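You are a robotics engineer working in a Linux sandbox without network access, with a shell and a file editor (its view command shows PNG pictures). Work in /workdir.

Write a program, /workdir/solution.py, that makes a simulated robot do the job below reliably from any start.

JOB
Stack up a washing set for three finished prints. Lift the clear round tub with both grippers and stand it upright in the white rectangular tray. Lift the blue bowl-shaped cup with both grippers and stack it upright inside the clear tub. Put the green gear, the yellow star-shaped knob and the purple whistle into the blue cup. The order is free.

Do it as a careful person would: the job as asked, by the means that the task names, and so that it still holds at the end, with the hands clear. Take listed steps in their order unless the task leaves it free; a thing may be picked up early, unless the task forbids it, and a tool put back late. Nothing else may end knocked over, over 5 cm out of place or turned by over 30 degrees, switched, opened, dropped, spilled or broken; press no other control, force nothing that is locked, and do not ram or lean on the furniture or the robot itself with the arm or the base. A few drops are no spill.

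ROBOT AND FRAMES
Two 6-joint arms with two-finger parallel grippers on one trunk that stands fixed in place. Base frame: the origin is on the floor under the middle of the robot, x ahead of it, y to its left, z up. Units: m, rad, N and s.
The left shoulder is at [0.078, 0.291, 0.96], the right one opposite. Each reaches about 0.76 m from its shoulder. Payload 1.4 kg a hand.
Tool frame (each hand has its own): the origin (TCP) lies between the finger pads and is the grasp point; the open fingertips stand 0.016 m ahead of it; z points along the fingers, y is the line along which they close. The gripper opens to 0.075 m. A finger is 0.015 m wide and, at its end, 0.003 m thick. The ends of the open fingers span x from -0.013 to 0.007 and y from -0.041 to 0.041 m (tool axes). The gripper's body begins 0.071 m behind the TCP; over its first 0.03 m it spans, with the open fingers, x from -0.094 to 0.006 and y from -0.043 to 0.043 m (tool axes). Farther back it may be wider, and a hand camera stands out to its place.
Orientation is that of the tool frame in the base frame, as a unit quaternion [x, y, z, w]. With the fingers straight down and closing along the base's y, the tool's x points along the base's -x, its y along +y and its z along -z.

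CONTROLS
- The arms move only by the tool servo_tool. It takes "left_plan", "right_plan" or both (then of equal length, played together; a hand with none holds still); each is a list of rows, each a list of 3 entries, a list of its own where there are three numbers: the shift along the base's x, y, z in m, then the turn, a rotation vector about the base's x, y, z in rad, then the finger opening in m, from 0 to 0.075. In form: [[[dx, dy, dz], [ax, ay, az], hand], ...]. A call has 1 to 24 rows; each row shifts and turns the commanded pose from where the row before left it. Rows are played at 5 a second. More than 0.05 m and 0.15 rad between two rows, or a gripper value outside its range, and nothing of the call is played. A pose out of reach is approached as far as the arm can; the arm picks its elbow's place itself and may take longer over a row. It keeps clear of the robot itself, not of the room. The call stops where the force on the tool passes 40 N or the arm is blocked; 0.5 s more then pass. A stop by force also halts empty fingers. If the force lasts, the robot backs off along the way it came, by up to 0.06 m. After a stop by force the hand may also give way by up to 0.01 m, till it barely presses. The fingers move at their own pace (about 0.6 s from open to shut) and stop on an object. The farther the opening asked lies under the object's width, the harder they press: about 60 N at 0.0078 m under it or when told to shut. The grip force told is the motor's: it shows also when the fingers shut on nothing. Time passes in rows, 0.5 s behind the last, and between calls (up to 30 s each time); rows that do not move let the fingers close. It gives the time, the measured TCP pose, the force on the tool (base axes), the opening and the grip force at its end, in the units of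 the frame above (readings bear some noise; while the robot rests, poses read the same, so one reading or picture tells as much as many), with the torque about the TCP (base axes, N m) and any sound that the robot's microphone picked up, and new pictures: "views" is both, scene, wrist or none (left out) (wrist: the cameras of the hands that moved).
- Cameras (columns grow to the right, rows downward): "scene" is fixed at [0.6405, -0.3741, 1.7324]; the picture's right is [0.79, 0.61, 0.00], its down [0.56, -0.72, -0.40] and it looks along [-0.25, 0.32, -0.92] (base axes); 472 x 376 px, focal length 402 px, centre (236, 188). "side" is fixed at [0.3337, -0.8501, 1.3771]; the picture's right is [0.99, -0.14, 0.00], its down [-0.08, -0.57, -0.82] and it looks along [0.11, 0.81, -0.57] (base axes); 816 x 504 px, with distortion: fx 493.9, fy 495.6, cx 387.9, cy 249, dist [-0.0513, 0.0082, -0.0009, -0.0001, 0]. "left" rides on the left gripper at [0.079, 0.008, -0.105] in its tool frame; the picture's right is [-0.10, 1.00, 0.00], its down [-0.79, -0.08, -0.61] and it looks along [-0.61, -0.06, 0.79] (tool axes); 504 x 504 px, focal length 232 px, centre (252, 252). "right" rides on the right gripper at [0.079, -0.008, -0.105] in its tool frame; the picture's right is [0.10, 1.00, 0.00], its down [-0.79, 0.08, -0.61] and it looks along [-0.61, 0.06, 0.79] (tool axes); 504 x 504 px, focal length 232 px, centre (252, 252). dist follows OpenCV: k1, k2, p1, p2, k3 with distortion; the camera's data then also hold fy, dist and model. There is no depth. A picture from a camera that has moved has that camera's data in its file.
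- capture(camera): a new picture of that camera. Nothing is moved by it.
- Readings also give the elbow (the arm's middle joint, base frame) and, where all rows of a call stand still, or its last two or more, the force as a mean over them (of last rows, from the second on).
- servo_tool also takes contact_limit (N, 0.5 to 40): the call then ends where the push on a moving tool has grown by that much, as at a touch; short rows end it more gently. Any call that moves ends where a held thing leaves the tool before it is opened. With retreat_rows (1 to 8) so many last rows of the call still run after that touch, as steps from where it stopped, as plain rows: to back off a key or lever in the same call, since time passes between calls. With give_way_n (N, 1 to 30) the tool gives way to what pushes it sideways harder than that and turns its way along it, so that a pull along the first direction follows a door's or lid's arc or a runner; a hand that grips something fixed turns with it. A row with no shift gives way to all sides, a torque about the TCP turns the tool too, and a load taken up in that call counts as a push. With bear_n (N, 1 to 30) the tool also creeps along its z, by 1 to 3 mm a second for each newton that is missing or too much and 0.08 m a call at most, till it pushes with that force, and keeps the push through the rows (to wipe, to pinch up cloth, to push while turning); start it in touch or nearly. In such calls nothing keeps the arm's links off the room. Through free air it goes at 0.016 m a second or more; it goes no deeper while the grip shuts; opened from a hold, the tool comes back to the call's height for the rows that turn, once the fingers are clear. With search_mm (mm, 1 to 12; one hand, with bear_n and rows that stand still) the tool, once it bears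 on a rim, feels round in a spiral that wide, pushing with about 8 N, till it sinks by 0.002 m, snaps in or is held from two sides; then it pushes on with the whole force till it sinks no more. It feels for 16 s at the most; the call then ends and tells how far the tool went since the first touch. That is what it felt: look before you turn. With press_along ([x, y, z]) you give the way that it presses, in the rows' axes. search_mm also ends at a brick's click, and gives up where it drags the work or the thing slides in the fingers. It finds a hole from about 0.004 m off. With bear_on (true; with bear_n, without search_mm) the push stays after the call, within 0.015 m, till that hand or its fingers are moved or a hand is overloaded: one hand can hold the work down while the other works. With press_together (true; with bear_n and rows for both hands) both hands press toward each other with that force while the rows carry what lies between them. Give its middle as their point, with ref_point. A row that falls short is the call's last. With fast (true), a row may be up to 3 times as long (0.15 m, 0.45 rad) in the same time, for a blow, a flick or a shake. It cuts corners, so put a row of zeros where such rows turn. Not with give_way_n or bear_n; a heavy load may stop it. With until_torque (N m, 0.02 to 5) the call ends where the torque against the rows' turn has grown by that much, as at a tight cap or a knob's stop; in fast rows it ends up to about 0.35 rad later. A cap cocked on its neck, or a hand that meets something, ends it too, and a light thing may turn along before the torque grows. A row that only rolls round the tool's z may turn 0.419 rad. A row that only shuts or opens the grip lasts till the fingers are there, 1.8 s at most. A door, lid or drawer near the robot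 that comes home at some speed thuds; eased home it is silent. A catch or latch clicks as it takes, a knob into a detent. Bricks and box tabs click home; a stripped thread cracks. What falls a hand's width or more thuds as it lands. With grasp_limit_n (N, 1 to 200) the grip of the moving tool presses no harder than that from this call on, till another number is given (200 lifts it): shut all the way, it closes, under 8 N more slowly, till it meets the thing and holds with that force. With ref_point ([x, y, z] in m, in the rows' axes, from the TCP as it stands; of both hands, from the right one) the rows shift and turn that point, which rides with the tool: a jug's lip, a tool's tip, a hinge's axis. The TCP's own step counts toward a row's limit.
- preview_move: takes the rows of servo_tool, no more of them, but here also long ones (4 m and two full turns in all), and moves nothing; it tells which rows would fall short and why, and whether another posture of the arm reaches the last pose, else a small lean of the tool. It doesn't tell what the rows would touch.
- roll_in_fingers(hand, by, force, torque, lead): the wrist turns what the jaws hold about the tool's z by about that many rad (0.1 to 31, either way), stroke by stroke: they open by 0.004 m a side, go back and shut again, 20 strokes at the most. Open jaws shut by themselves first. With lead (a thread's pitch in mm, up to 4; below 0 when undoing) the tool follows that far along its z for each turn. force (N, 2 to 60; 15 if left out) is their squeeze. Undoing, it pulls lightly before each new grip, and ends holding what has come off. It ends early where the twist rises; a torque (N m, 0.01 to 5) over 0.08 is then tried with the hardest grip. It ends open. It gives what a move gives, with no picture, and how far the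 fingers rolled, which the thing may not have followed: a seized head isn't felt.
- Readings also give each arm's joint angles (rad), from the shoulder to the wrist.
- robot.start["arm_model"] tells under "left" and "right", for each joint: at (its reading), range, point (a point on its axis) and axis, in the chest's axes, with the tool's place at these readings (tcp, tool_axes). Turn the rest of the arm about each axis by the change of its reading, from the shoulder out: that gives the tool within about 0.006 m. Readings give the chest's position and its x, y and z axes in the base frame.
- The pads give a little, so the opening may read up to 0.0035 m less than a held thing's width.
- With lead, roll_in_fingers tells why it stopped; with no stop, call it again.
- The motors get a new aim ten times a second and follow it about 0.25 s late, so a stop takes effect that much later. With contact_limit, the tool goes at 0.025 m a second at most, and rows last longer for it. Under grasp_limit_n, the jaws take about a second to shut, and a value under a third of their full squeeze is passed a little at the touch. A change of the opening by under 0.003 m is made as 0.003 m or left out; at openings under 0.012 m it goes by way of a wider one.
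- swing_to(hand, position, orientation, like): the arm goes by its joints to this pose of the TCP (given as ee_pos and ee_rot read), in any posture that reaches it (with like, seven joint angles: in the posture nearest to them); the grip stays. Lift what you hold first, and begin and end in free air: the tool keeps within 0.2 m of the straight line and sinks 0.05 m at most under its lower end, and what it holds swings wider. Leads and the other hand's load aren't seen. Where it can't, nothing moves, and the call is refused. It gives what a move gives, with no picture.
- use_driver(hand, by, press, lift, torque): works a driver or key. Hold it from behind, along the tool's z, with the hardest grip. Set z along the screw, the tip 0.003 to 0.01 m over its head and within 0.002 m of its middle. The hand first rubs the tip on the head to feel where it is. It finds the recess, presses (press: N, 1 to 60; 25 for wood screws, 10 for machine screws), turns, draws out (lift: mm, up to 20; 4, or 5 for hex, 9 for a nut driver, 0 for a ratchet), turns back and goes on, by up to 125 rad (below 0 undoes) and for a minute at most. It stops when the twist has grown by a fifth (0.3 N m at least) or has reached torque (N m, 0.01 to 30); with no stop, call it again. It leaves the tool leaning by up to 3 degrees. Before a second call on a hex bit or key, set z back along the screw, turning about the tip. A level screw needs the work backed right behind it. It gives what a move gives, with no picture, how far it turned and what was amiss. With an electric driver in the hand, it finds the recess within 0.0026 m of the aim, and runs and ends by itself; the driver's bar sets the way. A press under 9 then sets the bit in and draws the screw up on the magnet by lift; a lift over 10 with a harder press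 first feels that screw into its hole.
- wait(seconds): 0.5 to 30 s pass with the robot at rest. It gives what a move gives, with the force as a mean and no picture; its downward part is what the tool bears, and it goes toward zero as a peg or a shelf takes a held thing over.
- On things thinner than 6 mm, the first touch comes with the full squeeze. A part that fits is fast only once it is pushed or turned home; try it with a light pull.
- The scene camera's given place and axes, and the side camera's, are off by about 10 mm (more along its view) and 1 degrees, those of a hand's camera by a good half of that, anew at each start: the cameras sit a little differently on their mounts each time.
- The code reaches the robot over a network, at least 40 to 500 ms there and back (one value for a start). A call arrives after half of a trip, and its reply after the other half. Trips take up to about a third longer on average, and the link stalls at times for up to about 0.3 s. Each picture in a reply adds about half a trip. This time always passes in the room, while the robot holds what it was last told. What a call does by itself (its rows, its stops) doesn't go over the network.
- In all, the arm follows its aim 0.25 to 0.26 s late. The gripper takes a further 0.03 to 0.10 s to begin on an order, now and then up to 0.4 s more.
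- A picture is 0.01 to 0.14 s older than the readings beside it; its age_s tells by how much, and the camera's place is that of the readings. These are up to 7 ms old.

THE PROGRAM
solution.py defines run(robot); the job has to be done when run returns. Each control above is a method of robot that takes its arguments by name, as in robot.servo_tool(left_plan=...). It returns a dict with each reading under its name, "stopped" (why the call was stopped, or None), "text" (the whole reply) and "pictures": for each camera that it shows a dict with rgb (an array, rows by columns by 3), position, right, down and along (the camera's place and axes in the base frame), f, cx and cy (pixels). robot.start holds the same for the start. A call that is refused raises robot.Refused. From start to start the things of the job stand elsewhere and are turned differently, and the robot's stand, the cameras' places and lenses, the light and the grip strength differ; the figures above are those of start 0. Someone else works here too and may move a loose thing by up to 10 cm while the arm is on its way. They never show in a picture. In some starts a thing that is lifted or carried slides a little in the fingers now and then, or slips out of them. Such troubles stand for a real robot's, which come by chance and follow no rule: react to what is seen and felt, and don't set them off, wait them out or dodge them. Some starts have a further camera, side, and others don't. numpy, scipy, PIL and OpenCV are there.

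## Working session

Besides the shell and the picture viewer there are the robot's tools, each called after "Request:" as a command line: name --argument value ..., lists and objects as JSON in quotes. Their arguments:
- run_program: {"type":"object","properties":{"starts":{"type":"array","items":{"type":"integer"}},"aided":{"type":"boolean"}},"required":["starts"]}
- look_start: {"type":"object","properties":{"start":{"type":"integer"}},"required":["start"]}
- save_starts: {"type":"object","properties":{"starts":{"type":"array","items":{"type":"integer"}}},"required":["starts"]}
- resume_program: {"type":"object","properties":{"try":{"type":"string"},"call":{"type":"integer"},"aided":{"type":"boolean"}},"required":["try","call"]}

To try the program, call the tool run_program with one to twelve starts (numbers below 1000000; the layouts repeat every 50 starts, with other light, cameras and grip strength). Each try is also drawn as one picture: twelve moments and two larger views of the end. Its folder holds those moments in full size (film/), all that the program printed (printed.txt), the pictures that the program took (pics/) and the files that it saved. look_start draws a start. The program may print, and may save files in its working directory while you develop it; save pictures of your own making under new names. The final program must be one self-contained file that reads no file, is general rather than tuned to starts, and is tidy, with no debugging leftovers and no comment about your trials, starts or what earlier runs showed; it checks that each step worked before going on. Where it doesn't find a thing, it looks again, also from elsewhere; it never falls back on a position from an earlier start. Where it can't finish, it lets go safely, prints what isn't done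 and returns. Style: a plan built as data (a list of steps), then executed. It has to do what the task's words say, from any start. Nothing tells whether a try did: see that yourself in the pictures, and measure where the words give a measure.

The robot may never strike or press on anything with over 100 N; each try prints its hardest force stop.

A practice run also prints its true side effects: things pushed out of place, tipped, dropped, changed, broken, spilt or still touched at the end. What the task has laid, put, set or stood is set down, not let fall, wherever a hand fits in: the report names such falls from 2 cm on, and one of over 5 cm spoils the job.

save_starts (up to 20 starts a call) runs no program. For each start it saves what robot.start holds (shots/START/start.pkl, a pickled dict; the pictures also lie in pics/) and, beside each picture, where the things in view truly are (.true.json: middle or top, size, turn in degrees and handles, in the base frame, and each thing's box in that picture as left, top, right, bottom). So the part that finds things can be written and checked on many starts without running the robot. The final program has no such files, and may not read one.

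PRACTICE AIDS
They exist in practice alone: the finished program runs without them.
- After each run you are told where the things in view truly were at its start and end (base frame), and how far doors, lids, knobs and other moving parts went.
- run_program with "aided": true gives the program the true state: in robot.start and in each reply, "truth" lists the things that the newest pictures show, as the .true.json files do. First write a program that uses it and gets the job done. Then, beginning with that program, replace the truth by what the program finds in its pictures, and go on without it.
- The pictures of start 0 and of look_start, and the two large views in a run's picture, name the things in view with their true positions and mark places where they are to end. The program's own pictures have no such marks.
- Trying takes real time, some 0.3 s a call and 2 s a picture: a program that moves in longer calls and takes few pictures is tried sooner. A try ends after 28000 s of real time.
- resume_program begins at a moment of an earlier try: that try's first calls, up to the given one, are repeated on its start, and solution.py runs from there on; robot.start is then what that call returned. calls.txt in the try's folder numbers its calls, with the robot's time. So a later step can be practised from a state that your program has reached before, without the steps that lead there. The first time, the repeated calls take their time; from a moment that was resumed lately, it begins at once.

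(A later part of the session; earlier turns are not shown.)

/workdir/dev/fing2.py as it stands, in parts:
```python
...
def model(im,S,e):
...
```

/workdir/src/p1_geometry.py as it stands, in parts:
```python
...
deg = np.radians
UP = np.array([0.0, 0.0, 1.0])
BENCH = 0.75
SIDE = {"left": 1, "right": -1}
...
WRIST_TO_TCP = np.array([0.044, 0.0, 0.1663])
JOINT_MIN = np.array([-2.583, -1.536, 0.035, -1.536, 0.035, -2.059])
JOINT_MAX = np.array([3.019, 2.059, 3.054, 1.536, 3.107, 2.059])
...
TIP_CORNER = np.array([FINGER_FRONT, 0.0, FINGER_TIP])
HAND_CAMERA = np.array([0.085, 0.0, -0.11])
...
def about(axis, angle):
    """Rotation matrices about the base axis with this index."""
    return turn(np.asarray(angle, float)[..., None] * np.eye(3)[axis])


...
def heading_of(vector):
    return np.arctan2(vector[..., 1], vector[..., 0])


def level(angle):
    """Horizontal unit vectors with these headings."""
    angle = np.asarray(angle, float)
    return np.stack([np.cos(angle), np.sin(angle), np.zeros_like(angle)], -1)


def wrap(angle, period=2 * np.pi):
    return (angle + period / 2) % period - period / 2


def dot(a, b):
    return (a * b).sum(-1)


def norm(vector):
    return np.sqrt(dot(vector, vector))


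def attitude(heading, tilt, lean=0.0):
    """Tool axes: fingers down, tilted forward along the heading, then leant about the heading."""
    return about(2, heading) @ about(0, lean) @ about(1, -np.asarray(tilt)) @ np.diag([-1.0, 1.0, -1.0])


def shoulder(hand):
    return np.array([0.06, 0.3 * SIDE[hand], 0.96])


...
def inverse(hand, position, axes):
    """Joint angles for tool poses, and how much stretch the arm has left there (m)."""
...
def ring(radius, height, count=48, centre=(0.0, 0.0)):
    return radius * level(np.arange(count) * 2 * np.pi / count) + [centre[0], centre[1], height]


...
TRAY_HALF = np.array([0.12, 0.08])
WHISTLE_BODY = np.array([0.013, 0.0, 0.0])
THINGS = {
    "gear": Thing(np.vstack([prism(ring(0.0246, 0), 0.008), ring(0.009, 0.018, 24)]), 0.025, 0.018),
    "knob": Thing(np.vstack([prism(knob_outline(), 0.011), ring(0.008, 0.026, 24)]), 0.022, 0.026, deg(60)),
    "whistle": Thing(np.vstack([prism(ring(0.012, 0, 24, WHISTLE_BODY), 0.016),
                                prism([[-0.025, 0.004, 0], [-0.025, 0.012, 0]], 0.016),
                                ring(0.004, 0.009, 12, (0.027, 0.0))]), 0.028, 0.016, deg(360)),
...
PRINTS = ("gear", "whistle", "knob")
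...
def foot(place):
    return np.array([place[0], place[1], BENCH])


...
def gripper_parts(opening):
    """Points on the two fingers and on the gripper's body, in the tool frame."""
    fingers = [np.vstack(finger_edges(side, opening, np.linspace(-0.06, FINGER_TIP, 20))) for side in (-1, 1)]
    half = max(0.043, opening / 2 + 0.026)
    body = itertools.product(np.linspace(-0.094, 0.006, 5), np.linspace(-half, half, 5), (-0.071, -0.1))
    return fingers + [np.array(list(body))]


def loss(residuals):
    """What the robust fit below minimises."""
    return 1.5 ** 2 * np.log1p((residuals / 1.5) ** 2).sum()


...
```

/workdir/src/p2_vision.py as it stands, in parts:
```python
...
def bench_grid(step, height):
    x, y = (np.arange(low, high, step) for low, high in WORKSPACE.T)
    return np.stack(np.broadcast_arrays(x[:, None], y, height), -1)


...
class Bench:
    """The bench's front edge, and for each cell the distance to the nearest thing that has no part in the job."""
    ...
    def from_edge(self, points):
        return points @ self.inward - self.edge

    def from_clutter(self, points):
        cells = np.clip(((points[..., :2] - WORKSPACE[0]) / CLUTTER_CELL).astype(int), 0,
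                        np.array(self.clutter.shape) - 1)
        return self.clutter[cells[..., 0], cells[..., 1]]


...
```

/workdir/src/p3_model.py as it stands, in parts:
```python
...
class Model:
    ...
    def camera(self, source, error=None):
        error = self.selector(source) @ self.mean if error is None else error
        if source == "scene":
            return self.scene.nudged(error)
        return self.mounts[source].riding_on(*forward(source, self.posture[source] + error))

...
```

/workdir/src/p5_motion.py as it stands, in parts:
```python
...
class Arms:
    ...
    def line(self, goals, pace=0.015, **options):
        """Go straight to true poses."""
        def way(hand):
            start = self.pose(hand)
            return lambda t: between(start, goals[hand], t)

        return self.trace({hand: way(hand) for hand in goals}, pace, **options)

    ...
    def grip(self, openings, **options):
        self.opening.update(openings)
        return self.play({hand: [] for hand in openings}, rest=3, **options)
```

View /workdir/v/a.png

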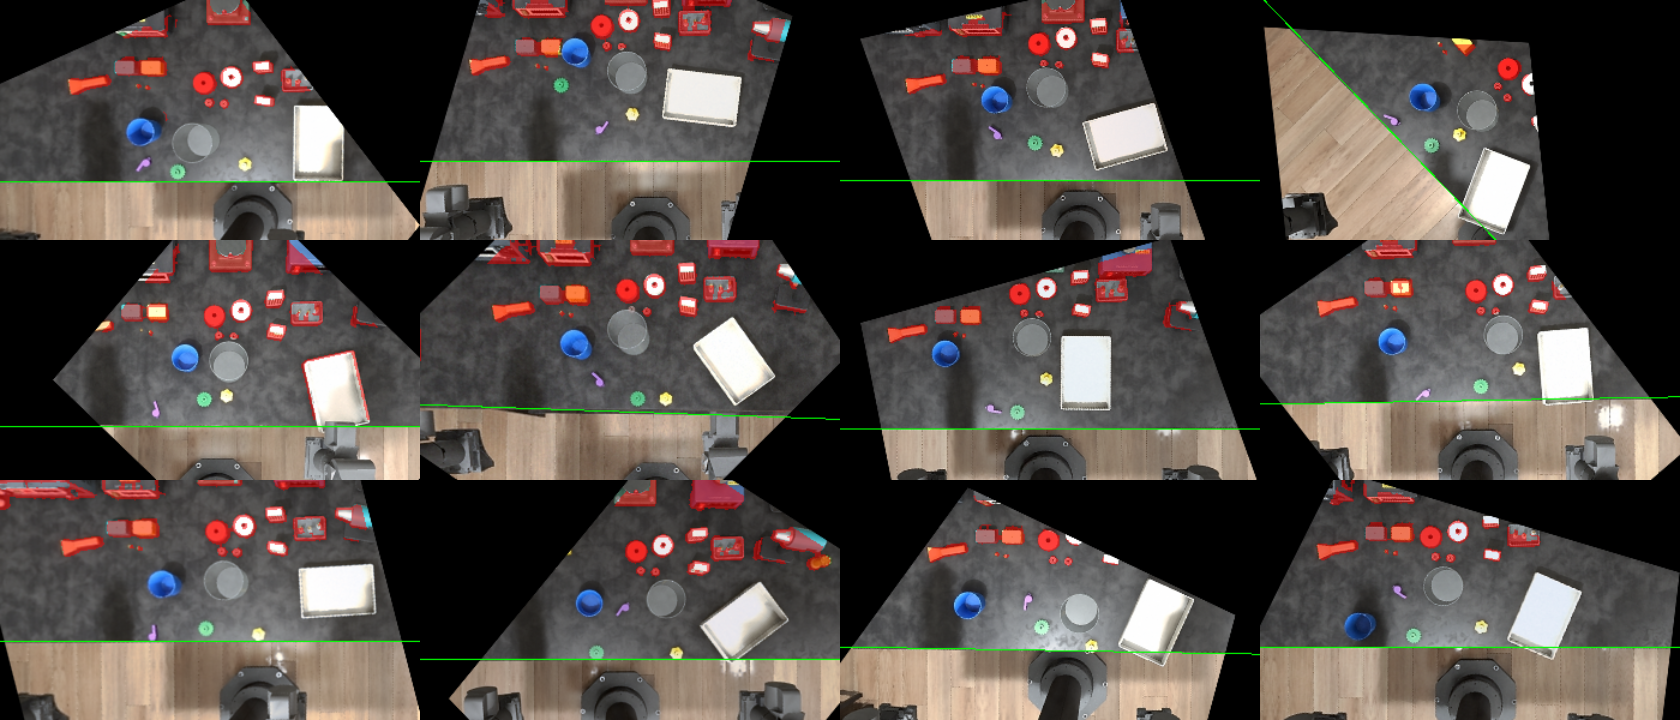

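```bash
cd /workdir && cat > src/p4_planning.py <<'EOF'
# ---------------------------------------------------------------- planning a move
# A station is where a move has a thing: x, y and z of its foot, and the turn since it was gripped.

TEAMS = {"one": (("left",), ("right",)), "both": (("left", "right"),)}
HOVER = 0.06
CLUTTER_HEIGHT = 0.065
PINCH_DEPTH, PINCH_OPENING = 0.011, 0.028
WRISTS_APART = 0.158
DROP_IN_OPENING = 0.010
WORST_COST = 40.0


@dataclass(frozen=True)
class Vessel:
    """How a vessel is pinched, and what it takes in."""
    wall: float
    floor: float
    leans: tuple  # outward leans of a pinch, the wall's own slope first
    easy_reach: float  # from a shoulder, for putting something into it
    footing: float  # how far its middle stays from the bench's edge


VESSELS = {"cup": Vessel(0.002, 0.003, deg([7, 12, 15]), 0.58, 0.07),
           "tub": Vessel(0.002, 0.002, deg([3, 7]), 0.58, 0.085),
           "tray": Vessel(0.005, 0.003, deg([0]), 0.68, 0.085)}


@dataclass(frozen=True)
class Handle:
    """The part by which a print is taken, and how high it is set down on those before it."""
    middle: np.ndarray
    width: float
    pile: float


HANDLES = {"gear": Handle(0.009 * UP, 0.018, 0.0), "whistle": Handle(WHISTLE_BODY + 0.004 * UP, 0.024, 0.014),
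           "knob": Handle(0.014 * UP, 0.016, 0.024)}


@dataclass(frozen=True)
class Grips:
    """Tool poses about a thing's foot, one or many, and how awkward each is."""
    offsets: np.ndarray
    axes: np.ndarray
    cost: np.ndarray

    def __getitem__(self, index):
        return Grips(self.offsets[index], self.axes[index], self.cost[index])

    def at(self, station):
        spin = about(2, station[..., 3])
        return station[..., :3] + (spin @ self.offsets[..., None])[..., 0], spin @ self.axes

    def points(self, station, opening):
        positions, axes = self.at(station)
        return positions[..., None, :] + hand_points(opening) @ np.swapaxes(axes, -1, -2)


@dataclass(frozen=True)
class Move:
    """A thing's way in the hands: carried with its foot at a height, or slid if that is None."""
    name: str
    grips: dict
    start: np.ndarray
    goal: np.ndarray
    height: float
    into: str
    cost: float

    def poses(self, station):
        return {hand: grip.at(station) for hand, grip in self.grips.items()}


def raised(station, by):
    return station + [0, 0, by, 0]


def at_height(station, height):
    return raised(station, height - station[2])


def shortfall(value, wanted, unit):
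    return (np.maximum(wanted - value, 0) / unit) ** 2


def combinations(*values):
    return [grid.ravel() for grid in np.meshgrid(*values, indexing="ij")]


def outside(name, place, points):
    """The level distance of points from a thing's outline, below zero within it."""
    offsets = points[..., :2] - place[:2]
    if name != "tray":
        return norm(offsets) - THINGS[name].radius
    excess = np.abs(offsets @ about(2, place[2])[:2, :2]) - TRAY_HALF
    return norm(np.maximum(excess, 0)) + np.minimum(excess.max(-1), 0)


def outline(name, place):
    """Points all round a thing, about its foot."""
    if name == "tray":
        return np.vstack([RIMS[name].points, THINGS[name].corners[:4]]) * [1, 1, 0] @ about(2, place[2]).T
    return ring(THINGS[name].radius, 0, 20)


def approach_opening(name):
    return HANDLES[name].width + 0.024 if name in HANDLES else PINCH_OPENING


def release_opening(name):
    return HANDLES[name].width + 0.008 if name in HANDLES else DROP_IN_OPENING if name == "cup" else PINCH_OPENING


def grips_at(corners, headings, tilts, leans, cost):
    """Grips that have the fingertips' lowest corner at these points."""
    axes = attitude(headings, tilts, leans)
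    return Grips(corners - axes @ TIP_CORNER, axes, cost + ((tilts - deg(18)) / deg(25)) ** 2)


def print_grips(name, yaw):
    headings, tilts = combinations(deg(np.arange(-180, 180, 10)), deg(np.arange(5, 46, 5)))
    askew = wrap(headings - yaw, np.pi) if name == "whistle" else 0 * headings
    corners = about(2, yaw) @ HANDLES[name].middle - 0.007 * (1 - tilts / deg(45))[:, None] * level(headings)
    return grips_at(corners, headings, tilts, 0 * tilts, (askew / deg(25)) ** 2)[np.abs(askew) < deg(46)]


def pinches(points, outward, sides, tilts, leans, cost):
    """Grips on a wall at these points of its rim; a side of 1 has the vessel to the hand's right."""
    headings = outward - sides * np.pi / 2
    corners = points - PINCH_DEPTH * UP + (0.013 * tilts / deg(60) - 0.008)[:, None] * level(headings)
    return grips_at(corners, headings, tilts, -sides * leans, cost)


def round_pinches(name, sides):
    thing, vessel = THINGS[name], VESSELS[name]
    headings, sides, tilts, leans = combinations(deg(np.arange(-90, 91, 7.5)), sides, deg(np.arange(10, 69, 5)),
                                                 vessel.leans)
    outward = headings + sides * np.pi / 2
    return pinches((thing.radius - 0.0015) * level(outward) + thing.height * UP, outward, sides, tilts, leans,
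                   ((leans - vessel.leans[0]) / deg(8)) ** 2)


def tray_pinches(yaw, pull):
    """Grips on the tray's walls; those are best that pull along a line through its middle."""
    rim = RIMS["tray"]
    index, sides, tilts = combinations(np.flatnonzero(np.arange(48) % 12 % 11), (-1, 1), deg(np.arange(5, 36, 10)))
    points, outward = (vectors[index] @ about(2, yaw).T for vectors in (rim.points, rim.outward))
    lever = dot(points, level(heading_of(pull) + np.pi / 2))
    return pinches(points - VESSELS["tray"].wall / 2 * outward, heading_of(outward), sides, tilts, 0 * tilts,
                   (lever / 0.04) ** 2)


def pair_costs(left, right):
    """For each two pinches on a round rim, how ill they suit each other."""
    wrists = [grips.offsets - grips.axes @ WRIST_TO_TCP for grips in (left, right)]
    apart = norm(wrists[0][:, None] - wrists[1])
    toe_in = (np.pi - (heading_of(left.offsets)[:, None] - heading_of(right.offsets)) % (2 * np.pi)) / -2
    headings = [heading_of(np.cross(grips.axes[..., 1], UP)) for grips in (left, right)]
    toe_in = (headings[1] - headings[0][:, None]) / 2
    return np.where((apart > WRISTS_APART) & (toe_in > deg(7)) & (toe_in < deg(31)), (toe_in / deg(20)) ** 2, np.inf)


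class Planner:
    """Finds moves among things that stand at these places."""

    def __init__(self, model, places):
        self.model, self.places = model, places

    def supposing(self, name, point):
        """The planner for the layout in which this thing, and all in it, stands at that point."""
        shift = np.r_[point[:2] - self.places[name][:2], 0]
        return Planner(self.model, self.places | {other: self.places[other] + shift for other in self.load(name)})

    def around(self, name, point):
        """The vessels in which this thing would stand at that point."""
        return [vessel for vessel in VESSELS if THINGS[vessel].radius > THINGS[name].radius
                and outside(vessel, self.places[vessel], point) < -0.5 * THINGS[name].radius]

    def load(self, name):
        """This thing and those that stand in it."""
        return [name] + [other for other, place in self.places.items() if name in self.around(other, place)]

    def station(self, name, point, spin=0.0):
        return np.r_[point[:2], BENCH + sum(VESSELS[vessel].floor for vessel in self.around(name, point)), spin]

    def room(self, points, without):
        """The distance of points from the clutter and from all things but some."""
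        heights = points[..., 2] - BENCH
        return np.min([np.maximum(self.model.bench.from_clutter(points), heights - CLUTTER_HEIGHT)]
                      + [np.maximum(outside(name, place, points), heights - THINGS[name].height)
                         for name, place in self.places.items() if name not in without], axis=0)

    def headroom(self, points, vessels):
        """How far a hand has to be raised for its points to clear these vessels' rims."""
        depths = [np.where(outside(name, self.places[name], points) < -VESSELS[name].wall, 0,
                           BENCH + THINGS[name].height - points[..., 2]) for name in vessels]
        return np.max([0 * points[..., 2]] + depths, axis=(0, -1))

    def strain(self, hand, poses):
        """How near to its limits the arm comes in these poses."""
        q, slack = inverse(hand, *poses)
        q = q - self.model.joint_error(hand)
        margin = np.minimum(q - JOINT_MIN, JOINT_MAX - q).min(-1)
        return np.where((slack > 0.011) & (margin > 0.04), shortfall(slack, 0.025, 0.012) + shortfall(margin, 0.2, 0.15),
                        np.inf)

    def carrying_height(self, name, start, goal):
        way, near = np.linspace(start[:3], goal[:3], 12), 0.16 if name in PRINTS else THINGS[name].radius + 0.02
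        heights = [THINGS[other].height for other, place in self.places.items()
                   if other not in self.load(name) and outside(other, place, way).min() < near]
        return BENCH + 0.022 + max(heights + [CLUTTER_HEIGHT * (self.model.bench.from_clutter(way).min() < near)])

    def rate(self, hand, grips, name, start, goal, height):
        """The cost of each grip for a move, and how far above its goal it has to let go."""
        if height is None:
            stations = np.linspace(start, goal, 4)
            passed = [*stations, raised(start, HOVER), raised(goal, 0.03)]
        else:
            stations = [start, goal]
            passed = [*stations, raised(start, HOVER), at_height(start, height), at_height(goal, height)]
        cost, drop = grips.cost + sum(self.strain(hand, grips.at(station)) for station in passed), 0 * grips.cost
        able = np.isfinite(cost)
        if able.any():
            for station in stations:
                vessels = self.around(name, station)
                points = grips[able].points(station, approach_opening(name) if station is start else release_opening(name))
                without = vessels + ([name] if np.array_equal(station, start) else self.load(name))
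                drop[able] = self.headroom(points, vessels)
                cost[able] += shortfall(self.room(points, without).min(-1), 0.014, 0.005)
                cost += (drop / (0.002 if station is start else 0.008)) ** 2
        return cost, drop

    def best_move(self, name, grips, teams, start, goals, into=None, slide=False):
        """The cheapest move to one of the goals, by one of the teams of hands, or None."""
        moves = []
        pairs = pair_costs(grips["left"], grips["right"]) if len(teams[0]) == 2 else 0.0
        for goal, team in itertools.product(goals, teams):
            height = None if slide else self.carrying_height(name, start, goal)
            costs, drops = zip(*(self.rate(hand, grips[hand], name, start, goal, height) for hand in team))
            total = sum(np.ix_(*costs)) + pairs + (goal[3] / deg(60)) ** 2
            chosen = np.unravel_index(total.argmin(), total.shape)
            moves.append(Move(name, {hand: grips[hand][index] for hand, index in zip(team, chosen)}, start,
                              raised(goal, max(drop[index] for drop, index in zip(drops, chosen))), height, into,
                              total.min()))
        return min((move for move in moves if move.cost < WORST_COST), key=lambda move: move.cost, default=None)

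    def goals_in(self, name, into):
        """Stations for a thing in a vessel: a little off its middle may suit the hands better."""
        place = self.places[into]
        ahead = level(heading_of(place))
        shifts = {"cup": [0 * ahead, 0.004 * ahead], "tub": [0 * ahead, 0.005 * ahead, 0.01 * ahead],
                  "tray": np.array([-0.035, 0, 0.035])[:, None] * level(place[2])}[into]
        spins = deg(np.arange(-90, 91, 22.5) if name in PRINTS else np.arange(-45, 31, 15))
        return [raised(self.station(name, foot(place) + shift, spin), HANDLES[name].pile if name in PRINTS else 0)
                for shift in shifts for spin in spins]

    def carry(self, name, into):
        """A print goes by one hand, the cup and the tub by both."""
        place = self.places[name]
        grips = {hand: print_grips(name, place[2]) if name in PRINTS else round_pinches(name, [side])
                 for hand, side in SIDE.items()}
        return self.best_move(name, grips, teams_for(name), self.station(name, place), self.goals_in(name, into), into)

    def slide(self, name, point, spin=0.0):
        place = self.places[name]
        grips = tray_pinches(place[2], point[:2] - place[:2]) if name == "tray" else round_pinches(name, (-1, 1))
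        return self.best_move(name, dict.fromkeys(SIDE, grips), TEAMS["one"], self.station(name, place),
                              [self.station(name, point, spin)], slide=True)

    def sites(self, name, without):
        """Where a vessel stands, and the points to which it could be slid in a straight line."""
        here = foot(self.places[name])
        if name not in VESSELS or self.around(name, here):
            return here[None]
        grid = bench_grid(0.015, BENCH).reshape(-1, 3)
        grid = grid[(self.model.bench.from_edge(grid) > VESSELS[name].footing) & (grid[:, 0] > 0.42)
                    & (np.max([reach(hand, grid) for hand in SIDE], axis=0) < 0.76) & (norm(grid - here) > 0.025)]
        ways = np.linspace(here, grid, 14)
        room = self.room(ways[:, :, None] + outline(name, self.places[name]), self.load(name) + without).min(-1)
        return np.vstack([here, grid[stays_clear(room, norm(ways - here))]])

    def arrangements(self, name, into):
        """Lists of slides after which the thing and the vessel are in easier reach, the most promising first."""
        def clear(start, end):
            """Whether the two keep apart as the one's offset from the other changes."""
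            ways = np.linspace(start, end, 10)
            return stays_clear(outside(into, turned, ways) - THINGS[name].radius, norm(ways - ways[0]))

        turned = self.places[into] * [0, 0, 1]
        inner, outer = self.sites(name, [into])[:, None], self.sites(into, [name])[None]
        now, then = inner[:1] - outer[:, :1], inner - outer
        inner_first = clear(now, inner - outer[:, :1]) & clear(inner - outer[:, :1], then)
        outer_first = clear(now, inner[:1] - outer) & clear(inner[:1] - outer, then)
        easy = VESSELS[into].easy_reach
        cost = np.min([sum(shortfall(easy - reach(hand, sites), 0, 0.04) for hand in team for sites in (inner, outer))
                       for team in teams_for(name)], axis=0)
        cost += shortfall(outside(into, turned, then) - THINGS[name].radius, 0.035, 0.012)
        for shift in (norm(inner - inner[:1]), norm(outer - outer[:, :1])):
            cost += (shift > 0) * (2.5 + 8 * shift)
        cost[~(inner_first | outer_first)] = np.inf
        while np.isfinite(cost.min()):
            row, column = np.unravel_index(cost.argmin(), cost.shape)
            slides = [(name, inner[row, 0])] * int(row > 0) + [(into, outer[0, column])] * int(column > 0)
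            yield slides if inner_first[row, column] else slides[::-1]
            cost[(norm(inner - inner[row]) < 0.024) & (norm(outer - outer[:, column]) < 0.024)] = np.inf

    def next_move(self, name, into):
        """The carry into the vessel, or else the first slide that leads to one; None if there is neither."""
        for slides in itertools.islice(self.arrangements(name, into), 20):
            planner, moves = self, []
            for slid, point in slides:
                moves.append(planner.slide(slid, point))
                planner = planner.supposing(slid, point)
            if all(moves) and (carry := planner.carry(name, into)):
                return (moves + [carry])[0]
        return None


def teams_for(name):
    return TEAMS["one" if name in PRINTS else "both"]


def reach(hand, points):
    return norm((points - shoulder(hand))[..., :2])


def stays_clear(room, travelled):
    """Whether ways keep a margin to what is beside them, or gain it where they begin with less."""
    return (room >= np.minimum(0.014, room[0] - 0.002 + 0.15 * travelled)).all(0)


EOF
python3 - <<'EOF'
p='/workdir/src/p1_geometry.py'; s=open(p).read()
s=s.replace('''def loss(residuals)''','''def hand_points(opening):
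    """Points on all of a hand that may touch the room: its gripper and its camera."""
    return np.vstack([*gripper_parts(opening), HAND_CAMERA + list(itertools.product((-0.02, 0.02), repeat=3))])


def loss(residuals)''')
open(p,'w').write(s)
EOF
cat > dev/tpl.py <<'EOF'
import sys,time,pickle
exec(''.join(open(f'/workdir/src/{f}.py').read() for f in('p1_geometry','p2_vision','p3_model','p4_planning')))
np.set_printoptions(precision=3,suppress=True,linewidth=170)
LAY=pickle.load(open('/workdir/dev/lay.pkl','rb'))
class M:
    def joint_error(s,h): return np.zeros(6)
def desc(m):
    g=[]
    for h,G in m.grips.items():
        hd=heading_of(np.cross(G.axes[:,1],UP)); R=about(2,-hd)@G.axes
        g.append(f'{h[0]} h{np.degrees(hd):.0f} t{np.degrees(np.arcsin(R[0,2])):.0f} l{np.degrees(np.arcsin(R[2,1])):.0f}')
    return f"{'slide' if m.height is None else 'carry'} {m.name} {m.start[:2]}->{m.goal[:2]} z{(m.goal[2]-.75)*1000:.0f} T{np.degrees(m.goal[3]):.0f} {g} c{m.cost:.1f}"
if __name__=='__main__':
  for s,(pl,b) in LAY.items():
    if sys.argv[1:] and str(s) not in sys.argv[1:]: continue
    pl=dict(pl); pl.setdefault('tray',np.array([.511,-.43,deg(13)]))
    m=M(); m.bench=Bench(*b); P=Planner(m,pl); home=pl['tray'].copy(); print('start',s)
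    if s==4: m.bench.clutter[(outside('tray',home,bench_grid(.004,0))<.04)]=.05
    for n,into in[('gear','cup'),('whistle','cup'),('knob','cup'),('cup','tub'),('tub','tray')]:
        for k in range(5):
            t=time.time(); mv=P.next_move(n,into)
            if mv is None: print('   NONE',n); break
            print('  ',desc(mv),f'{time.time()-t:.1f}s'); P=P.supposing(mv.name,mv.goal)
            if mv.height: break
        if n in PRINTS: del P.places[n]
    if norm((P.places['tray']-home)[:2])>.01: mv=P.slide('tray',home); print('  ',desc(mv) if mv else 'NONE home')
EOF
time python3 dev/tpl.py
```

```text
start 0
   carry gear [0.426 0.104]->[0.563 0.195] z3 T0 ['l h-50 t20 l0'] c0.0 0.2s
   carry whistle [0.448 0.211]->[0.563 0.195] z17 T0 ['l h-30 t20 l0'] c0.0 0.1s
   carry knob [ 0.452 -0.121]->[0.563 0.195] z27 T0 ['l h-50 t30 l0'] c0.4 0.1s
   slide cup [0.563 0.195]->[0.47 0.14] z0 T0 ['l h-90 t20 l7'] c0.0 0.9s
   carry cup [0.47 0.14]->[0.536 0.018] z20 T15 ['l h-0 t15 l-12', 'r h15 t35 l7'] c8.3 0.7s
   slide tray [ 0.526 -0.364]->[ 0.485 -0.235] z0 T0 ['r h-0 t15 l0'] c0.0 0.4s
   carry tub [0.531 0.018]->[ 0.45  -0.235] z3 T0 ['l h-22 t45 l-7', 'r h-8 t25 l3'] c1.7 0.4s
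   slide tray [ 0.485 -0.235]->[ 0.526 -0.364] z0 T0 ['r h-0 t15 l0'] c1.8
start 1
   NONE gear
   NONE whistle
   NONE knob
   NONE cup
   slide tub [ 0.736 -0.006]->[0.665 0.035] z0 T0 ['r h0 t65 l7'] c4.7 0.3s
   slide tray [ 0.664 -0.238]->[ 0.56  -0.175] z0 T0 ['r h-7 t35 l0'] c5.0 0.3s
   carry tub [0.665 0.035]->[ 0.564 -0.14 ] z3 T0 ['l h-8 t50 l-3', 'r h8 t55 l3'] c4.1 0.3s
   slide tray [ 0.56  -0.175]->[ 0.664 -0.238] z0 T0 ['r h83 t35 l0'] c2.8
start 2
   carry gear [0.521 0.046]->[0.659 0.158] z33 T0 ['l h-20 t40 l0'] c15.3 0.1s
   carry whistle [0.553 0.179]->[0.663 0.159] z27 T-45 ['l h40 t35 l0'] c3.6 0.1s
   carry knob [ 0.497 -0.027]->[0.659 0.158] z28 T0 ['l h-20 t40 l0'] c0.8 0.1s
   slide cup [0.659 0.158]->[0.485 0.11 ] z0 T0 ['l h-60 t35 l7'] c0.5 0.8s
   slide tub [ 0.692 -0.01 ]->[ 0.56 -0.01] z0 T0 ['r h0 t55 l3'] c2.4 0.7s
   carry cup [0.485 0.11 ]->[ 0.565 -0.01 ] z20 T15 ['l h-22 t35 l-7', 'r h15 t35 l7'] c10.4 0.7s
   carry tub [ 0.56 -0.01]->[ 0.534 -0.217] z3 T0 ['l h-22 t55 l-7', 'r h-8 t30 l3'] c3.2 0.3s
start 3
   carry gear [0.513 0.124]->[0.66  0.132] z33 T0 ['l h-20 t40 l0'] c15.4 0.1s
   carry whistle [0.594 0.256]->[0.66  0.132] z33 T-68 ['l h50 t35 l0'] c7.6 0.1s
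   carry knob [0.548 0.031]->[0.66  0.132] z28 T0 ['l h-20 t40 l0'] c1.1 0.1s
   slide cup [0.66  0.132]->[0.5   0.095] z0 T0 ['l h-52 t35 l7'] c0.5 0.8s
   slide tub [ 0.611 -0.044]->[ 0.575 -0.025] z0 T0 ['r h-15 t35 l3'] c0.5 0.7s
   carry cup [0.5   0.095]->[ 0.58  -0.025] z21 T0 ['l h-15 t35 l-12', 'r h8 t35 l7'] c11.7 0.6s
   carry tub [ 0.575 -0.025]->[ 0.395 -0.101] z3 T0 ['l h-8 t35 l-7', 'r h8 t30 l3'] c1.1 0.4s
start 4
   carry gear [0.466 0.017]->[0.593 0.072] z9 T0 ['l h-20 t30 l0'] c1.1 0.2s
   carry whistle [0.433 0.18 ]->[0.597 0.072] z21 T-22 ['l h10 t30 l0'] c0.7 0.1s
   carry knob [ 0.478 -0.058]->[0.593 0.072] z27 T0 ['l h-50 t35 l0'] c0.5 0.1s
   carry cup [0.593 0.072]->[ 0.577 -0.066] z29 T30 ['l h-30 t40 l-7', 'r h-15 t40 l15'] c25.7 0.7s
   slide tray [ 0.511 -0.43 ]->[ 0.47  -0.265] z0 T0 ['r h13 t15 l0'] c0.1 0.4s
   carry tub [ 0.577 -0.066]->[ 0.436 -0.273] z3 T0 ['l h-30 t55 l-3', 'r h-15 t30 l3'] c2.6 0.4s
   slide tray [ 0.47  -0.265]->[ 0.511 -0.43 ] z0 T0 ['r h13 t15 l0'] c1.7
start 5
   carry gear [ 0.468 -0.029]->[0.635 0.16 ] z21 T0 ['l h-20 t35 l0'] c5.5 0.1s
   carry whistle [0.529 0.104]->[0.639 0.161] z21 T-45 ['l h40 t30 l0'] c1.7 0.1s
   carry knob [ 0.466 -0.123]->[0.635 0.16 ] z27 T0 ['l h-30 t35 l0'] c0.5 0.1s
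   slide cup [0.635 0.16 ]->[0.5   0.095] z0 T0 ['l h-75 t30 l7'] c0.2 0.8s
   slide tub [ 0.666 -0.016]->[ 0.56  -0.025] z0 T0 ['r h0 t50 l3'] c1.6 0.8s
   carry cup [0.5   0.095]->[ 0.565 -0.025] z20 T15 ['l h-22 t35 l-7', 'r h15 t35 l7'] c10.2 0.8s
   slide tray [ 0.583 -0.344]->[ 0.515 -0.25 ] z0 T0 ['r h36 t15 l0'] c0.1 0.4s
   carry tub [ 0.56  -0.025]->[ 0.487 -0.27 ] z3 T0 ['l h-30 t60 l-3', 'r h-15 t25 l3'] c3.3 0.4s
   slide tray [ 0.515 -0.25 ]->[ 0.583 -0.344] z0 T0 ['r h36 t15 l0'] c1.7
start 6
   carry gear [0.424 0.106]->[0.619 0.332] z9 T0 ['l h-20 t30 l0'] c0.7 0.2s
   carry whistle [0.437 0.181]->[0.619 0.332] z17 T-45 ['l h80 t30 l0'] c0.8 0.1s
   carry knob [0.535 0.011]->[0.619 0.332] z27 T0 ['l h-20 t30 l0'] c0.2 0.1s
   slide cup [0.619 0.332]->[0.44  0.155] z0 T0 ['l h-75 t20 l7'] c0.0 1.0s
   slide tub [0.667 0.057]->[0.53 0.05] z0 T0 ['l h8 t45 l-3'] c1.2 0.9s
   carry cup [0.44  0.155]->[0.535 0.05 ] z18 T0 ['l h-0 t20 l-12', 'r h15 t35 l7'] c8.3 0.9s
   carry tub [0.53 0.05]->[ 0.521 -0.115] z3 T0 ['l h-8 t35 l-7', 'r h8 t30 l3'] c1.1 0.5s
start 7
   carry gear [ 0.51  -0.039]->[0.654 0.241] z21 T0 ['l h-10 t35 l0'] c5.5 0.1s
   carry whistle [0.478 0.151]->[0.654 0.241] z26 T22 ['l h-40 t35 l0'] c2.2 0.1s
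   slide cup [0.654 0.241]->[0.545 0.035] z0 T0 ['l h-60 t30 l7'] c0.2 0.2s
   carry knob [ 0.569 -0.166]->[0.545 0.035] z27 T22 ['r h0 t35 l0'] c0.6 0.1s
   slide tub [ 0.67 -0.11]->[ 0.56 -0.1 ] z0 T0 ['r h-22 t40 l7'] c1.0 0.7s
   carry cup [0.545 0.035]->[ 0.56 -0.1 ] z28 T30 ['l h-30 t40 l-12', 'r h-8 t30 l7'] c17.3 0.6s
   slide tray [ 0.574 -0.311]->[ 0.56  -0.265] z0 T0 ['r h4 t15 l0'] c0.1 0.4s
   carry tub [ 0.56 -0.1 ]->[ 0.525 -0.268] z8 T0 ['l h-22 t65 l-7', 'r h-8 t20 l3'] c4.8 0.4s
   slide tray [ 0.56  -0.265]->[ 0.574 -0.311] z0 T0 ['r h4 t25 l0'] c3.2
start 9
   carry gear [0.503 0.009]->[0.646 0.128] z33 T0 ['l h-30 t40 l0'] c15.3 0.1s
   carry whistle [0.488 0.186]->[0.65  0.129] z27 T-22 ['l h10 t35 l0'] c2.2 0.1s
   carry knob [ 0.485 -0.166]->[0.646 0.128] z28 T22 ['l h-50 t40 l0'] c2.2 0.1s
   slide cup [0.646 0.128]->[0.545 0.08 ] z0 T0 ['l h-68 t35 l7'] c0.5 0.7s
   slide tub [ 0.654 -0.078]->[ 0.56  -0.055] z0 T0 ['r h52 t40 l-3'] c0.8 0.6s
   carry cup [0.545 0.08 ]->[ 0.56  -0.055] z21 T30 ['l h-38 t35 l-7', 'r h-15 t35 l12'] c13.6 0.6s
   slide tray [ 0.625 -0.426]->[ 0.56  -0.265] z0 T0 ['r h3 t15 l0'] c0.0 0.3s
   carry tub [ 0.56  -0.055]->[ 0.558 -0.23 ] z7 T15 ['l h-38 t65 l-3', 'r h-22 t20 l3'] c4.2 0.3s
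   slide tray [ 0.56  -0.265]->[ 0.625 -0.426] z0 T0 ['r h3 t25 l0'] c0.1
start 12
   carry gear [0.422 0.109]->[0.586 0.128] z3 T0 ['l h-40 t25 l0'] c0.1 0.2s
   carry whistle [0.562 0.021]->[0.586 0.128] z17 T0 ['l h-30 t30 l0'] c1.5 0.1s
   carry knob [ 0.421 -0.156]->[0.586 0.128] z27 T0 ['l h-60 t35 l0'] c0.5 0.1s
   slide cup [0.586 0.128]->[0.5  0.08] z0 T0 ['l h-90 t20 l7'] c0.0 1.0s
   slide tub [ 0.596 -0.109]->[ 0.53  -0.055] z0 T0 ['r h-38 t25 l3'] c0.1 0.9s
   carry cup [0.5  0.08]->[ 0.535 -0.056] z19 T15 ['l h-30 t35 l-7', 'r h-8 t25 l12'] c9.2 0.8s
   slide tray [ 0.521 -0.368]->[ 0.5  -0.28] z0 T0 ['r h37 t15 l0'] c0.0 0.4s
   carry tub [ 0.53  -0.055]->[ 0.479 -0.252] z3 T0 ['l h-30 t55 l-3', 'r h-15 t20 l3'] c2.5 0.4s
   slide tray [ 0.5  -0.28]->[ 0.521 -0.368] z0 T0 ['r h37 t25 l0'] c0.1
start 13
   carry gear [0.508 0.025]->[0.588 0.248] z3 T0 ['l h-40 t25 l0'] c0.1 0.2s
   carry whistle [0.591 0.068]->[0.588 0.248] z26 T0 ['l h-10 t35 l0'] c1.8 0.1s
   carry knob [ 0.445 -0.141]->[0.588 0.248] z27 T0 ['l h-60 t35 l0'] c0.5 0.1s
   slide cup [0.588 0.248]->[0.515 0.08 ] z0 T0 ['l h-90 t20 l7'] c0.0 0.8s
   carry cup [0.515 0.08 ]->[ 0.565 -0.106] z28 T15 ['l h-15 t40 l-12', 'r h8 t30 l7'] c18.6 0.6s
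   slide tray [ 0.53  -0.348]->[ 0.515 -0.28 ] z0 T0 ['r h-25 t15 l0'] c0.0 0.4s
   carry tub [ 0.565 -0.106]->[ 0.483 -0.265] z3 T0 ['l h-30 t60 l-3', 'r h-15 t20 l3'] c3.0 0.4s
   slide tray [ 0.515 -0.28 ]->[ 0.53  -0.348] z0 T0 ['r h-25 t15 l0'] c0.0
start 17
   carry gear [0.479 0.184]->[0.519 0.346] z3 T0 ['l h-80 t20 l0'] c0.0 0.3s
   carry whistle [0.627 0.227]->[0.519 0.346] z26 T0 ['l h30 t35 l0'] c2.8 0.1s
   carry knob [ 0.51  -0.041]->[0.519 0.346] z27 T0 ['l h-50 t30 l0'] c0.2 0.1s
   slide tub [0.646 0.073]->[ 0.53 -0.04] z0 T0 ['l h-60 t40 l3'] c0.8 0.9s
   slide cup [0.519 0.346]->[0.515 0.095] z0 T0 ['l h-90 t20 l7'] c0.0 0.8s
   carry cup [0.515 0.095]->[ 0.535 -0.04 ] z20 T30 ['l h-45 t35 l-7', 'r h-8 t35 l7'] c10.5 0.7s
   carry tub [ 0.53 -0.04]->[ 0.517 -0.23 ] z3 T0 ['l h-22 t55 l-7', 'r h-8 t20 l3'] c2.8 0.4s
real	0m34.791s
user	0m34.270s
sys	0m0.716s
```

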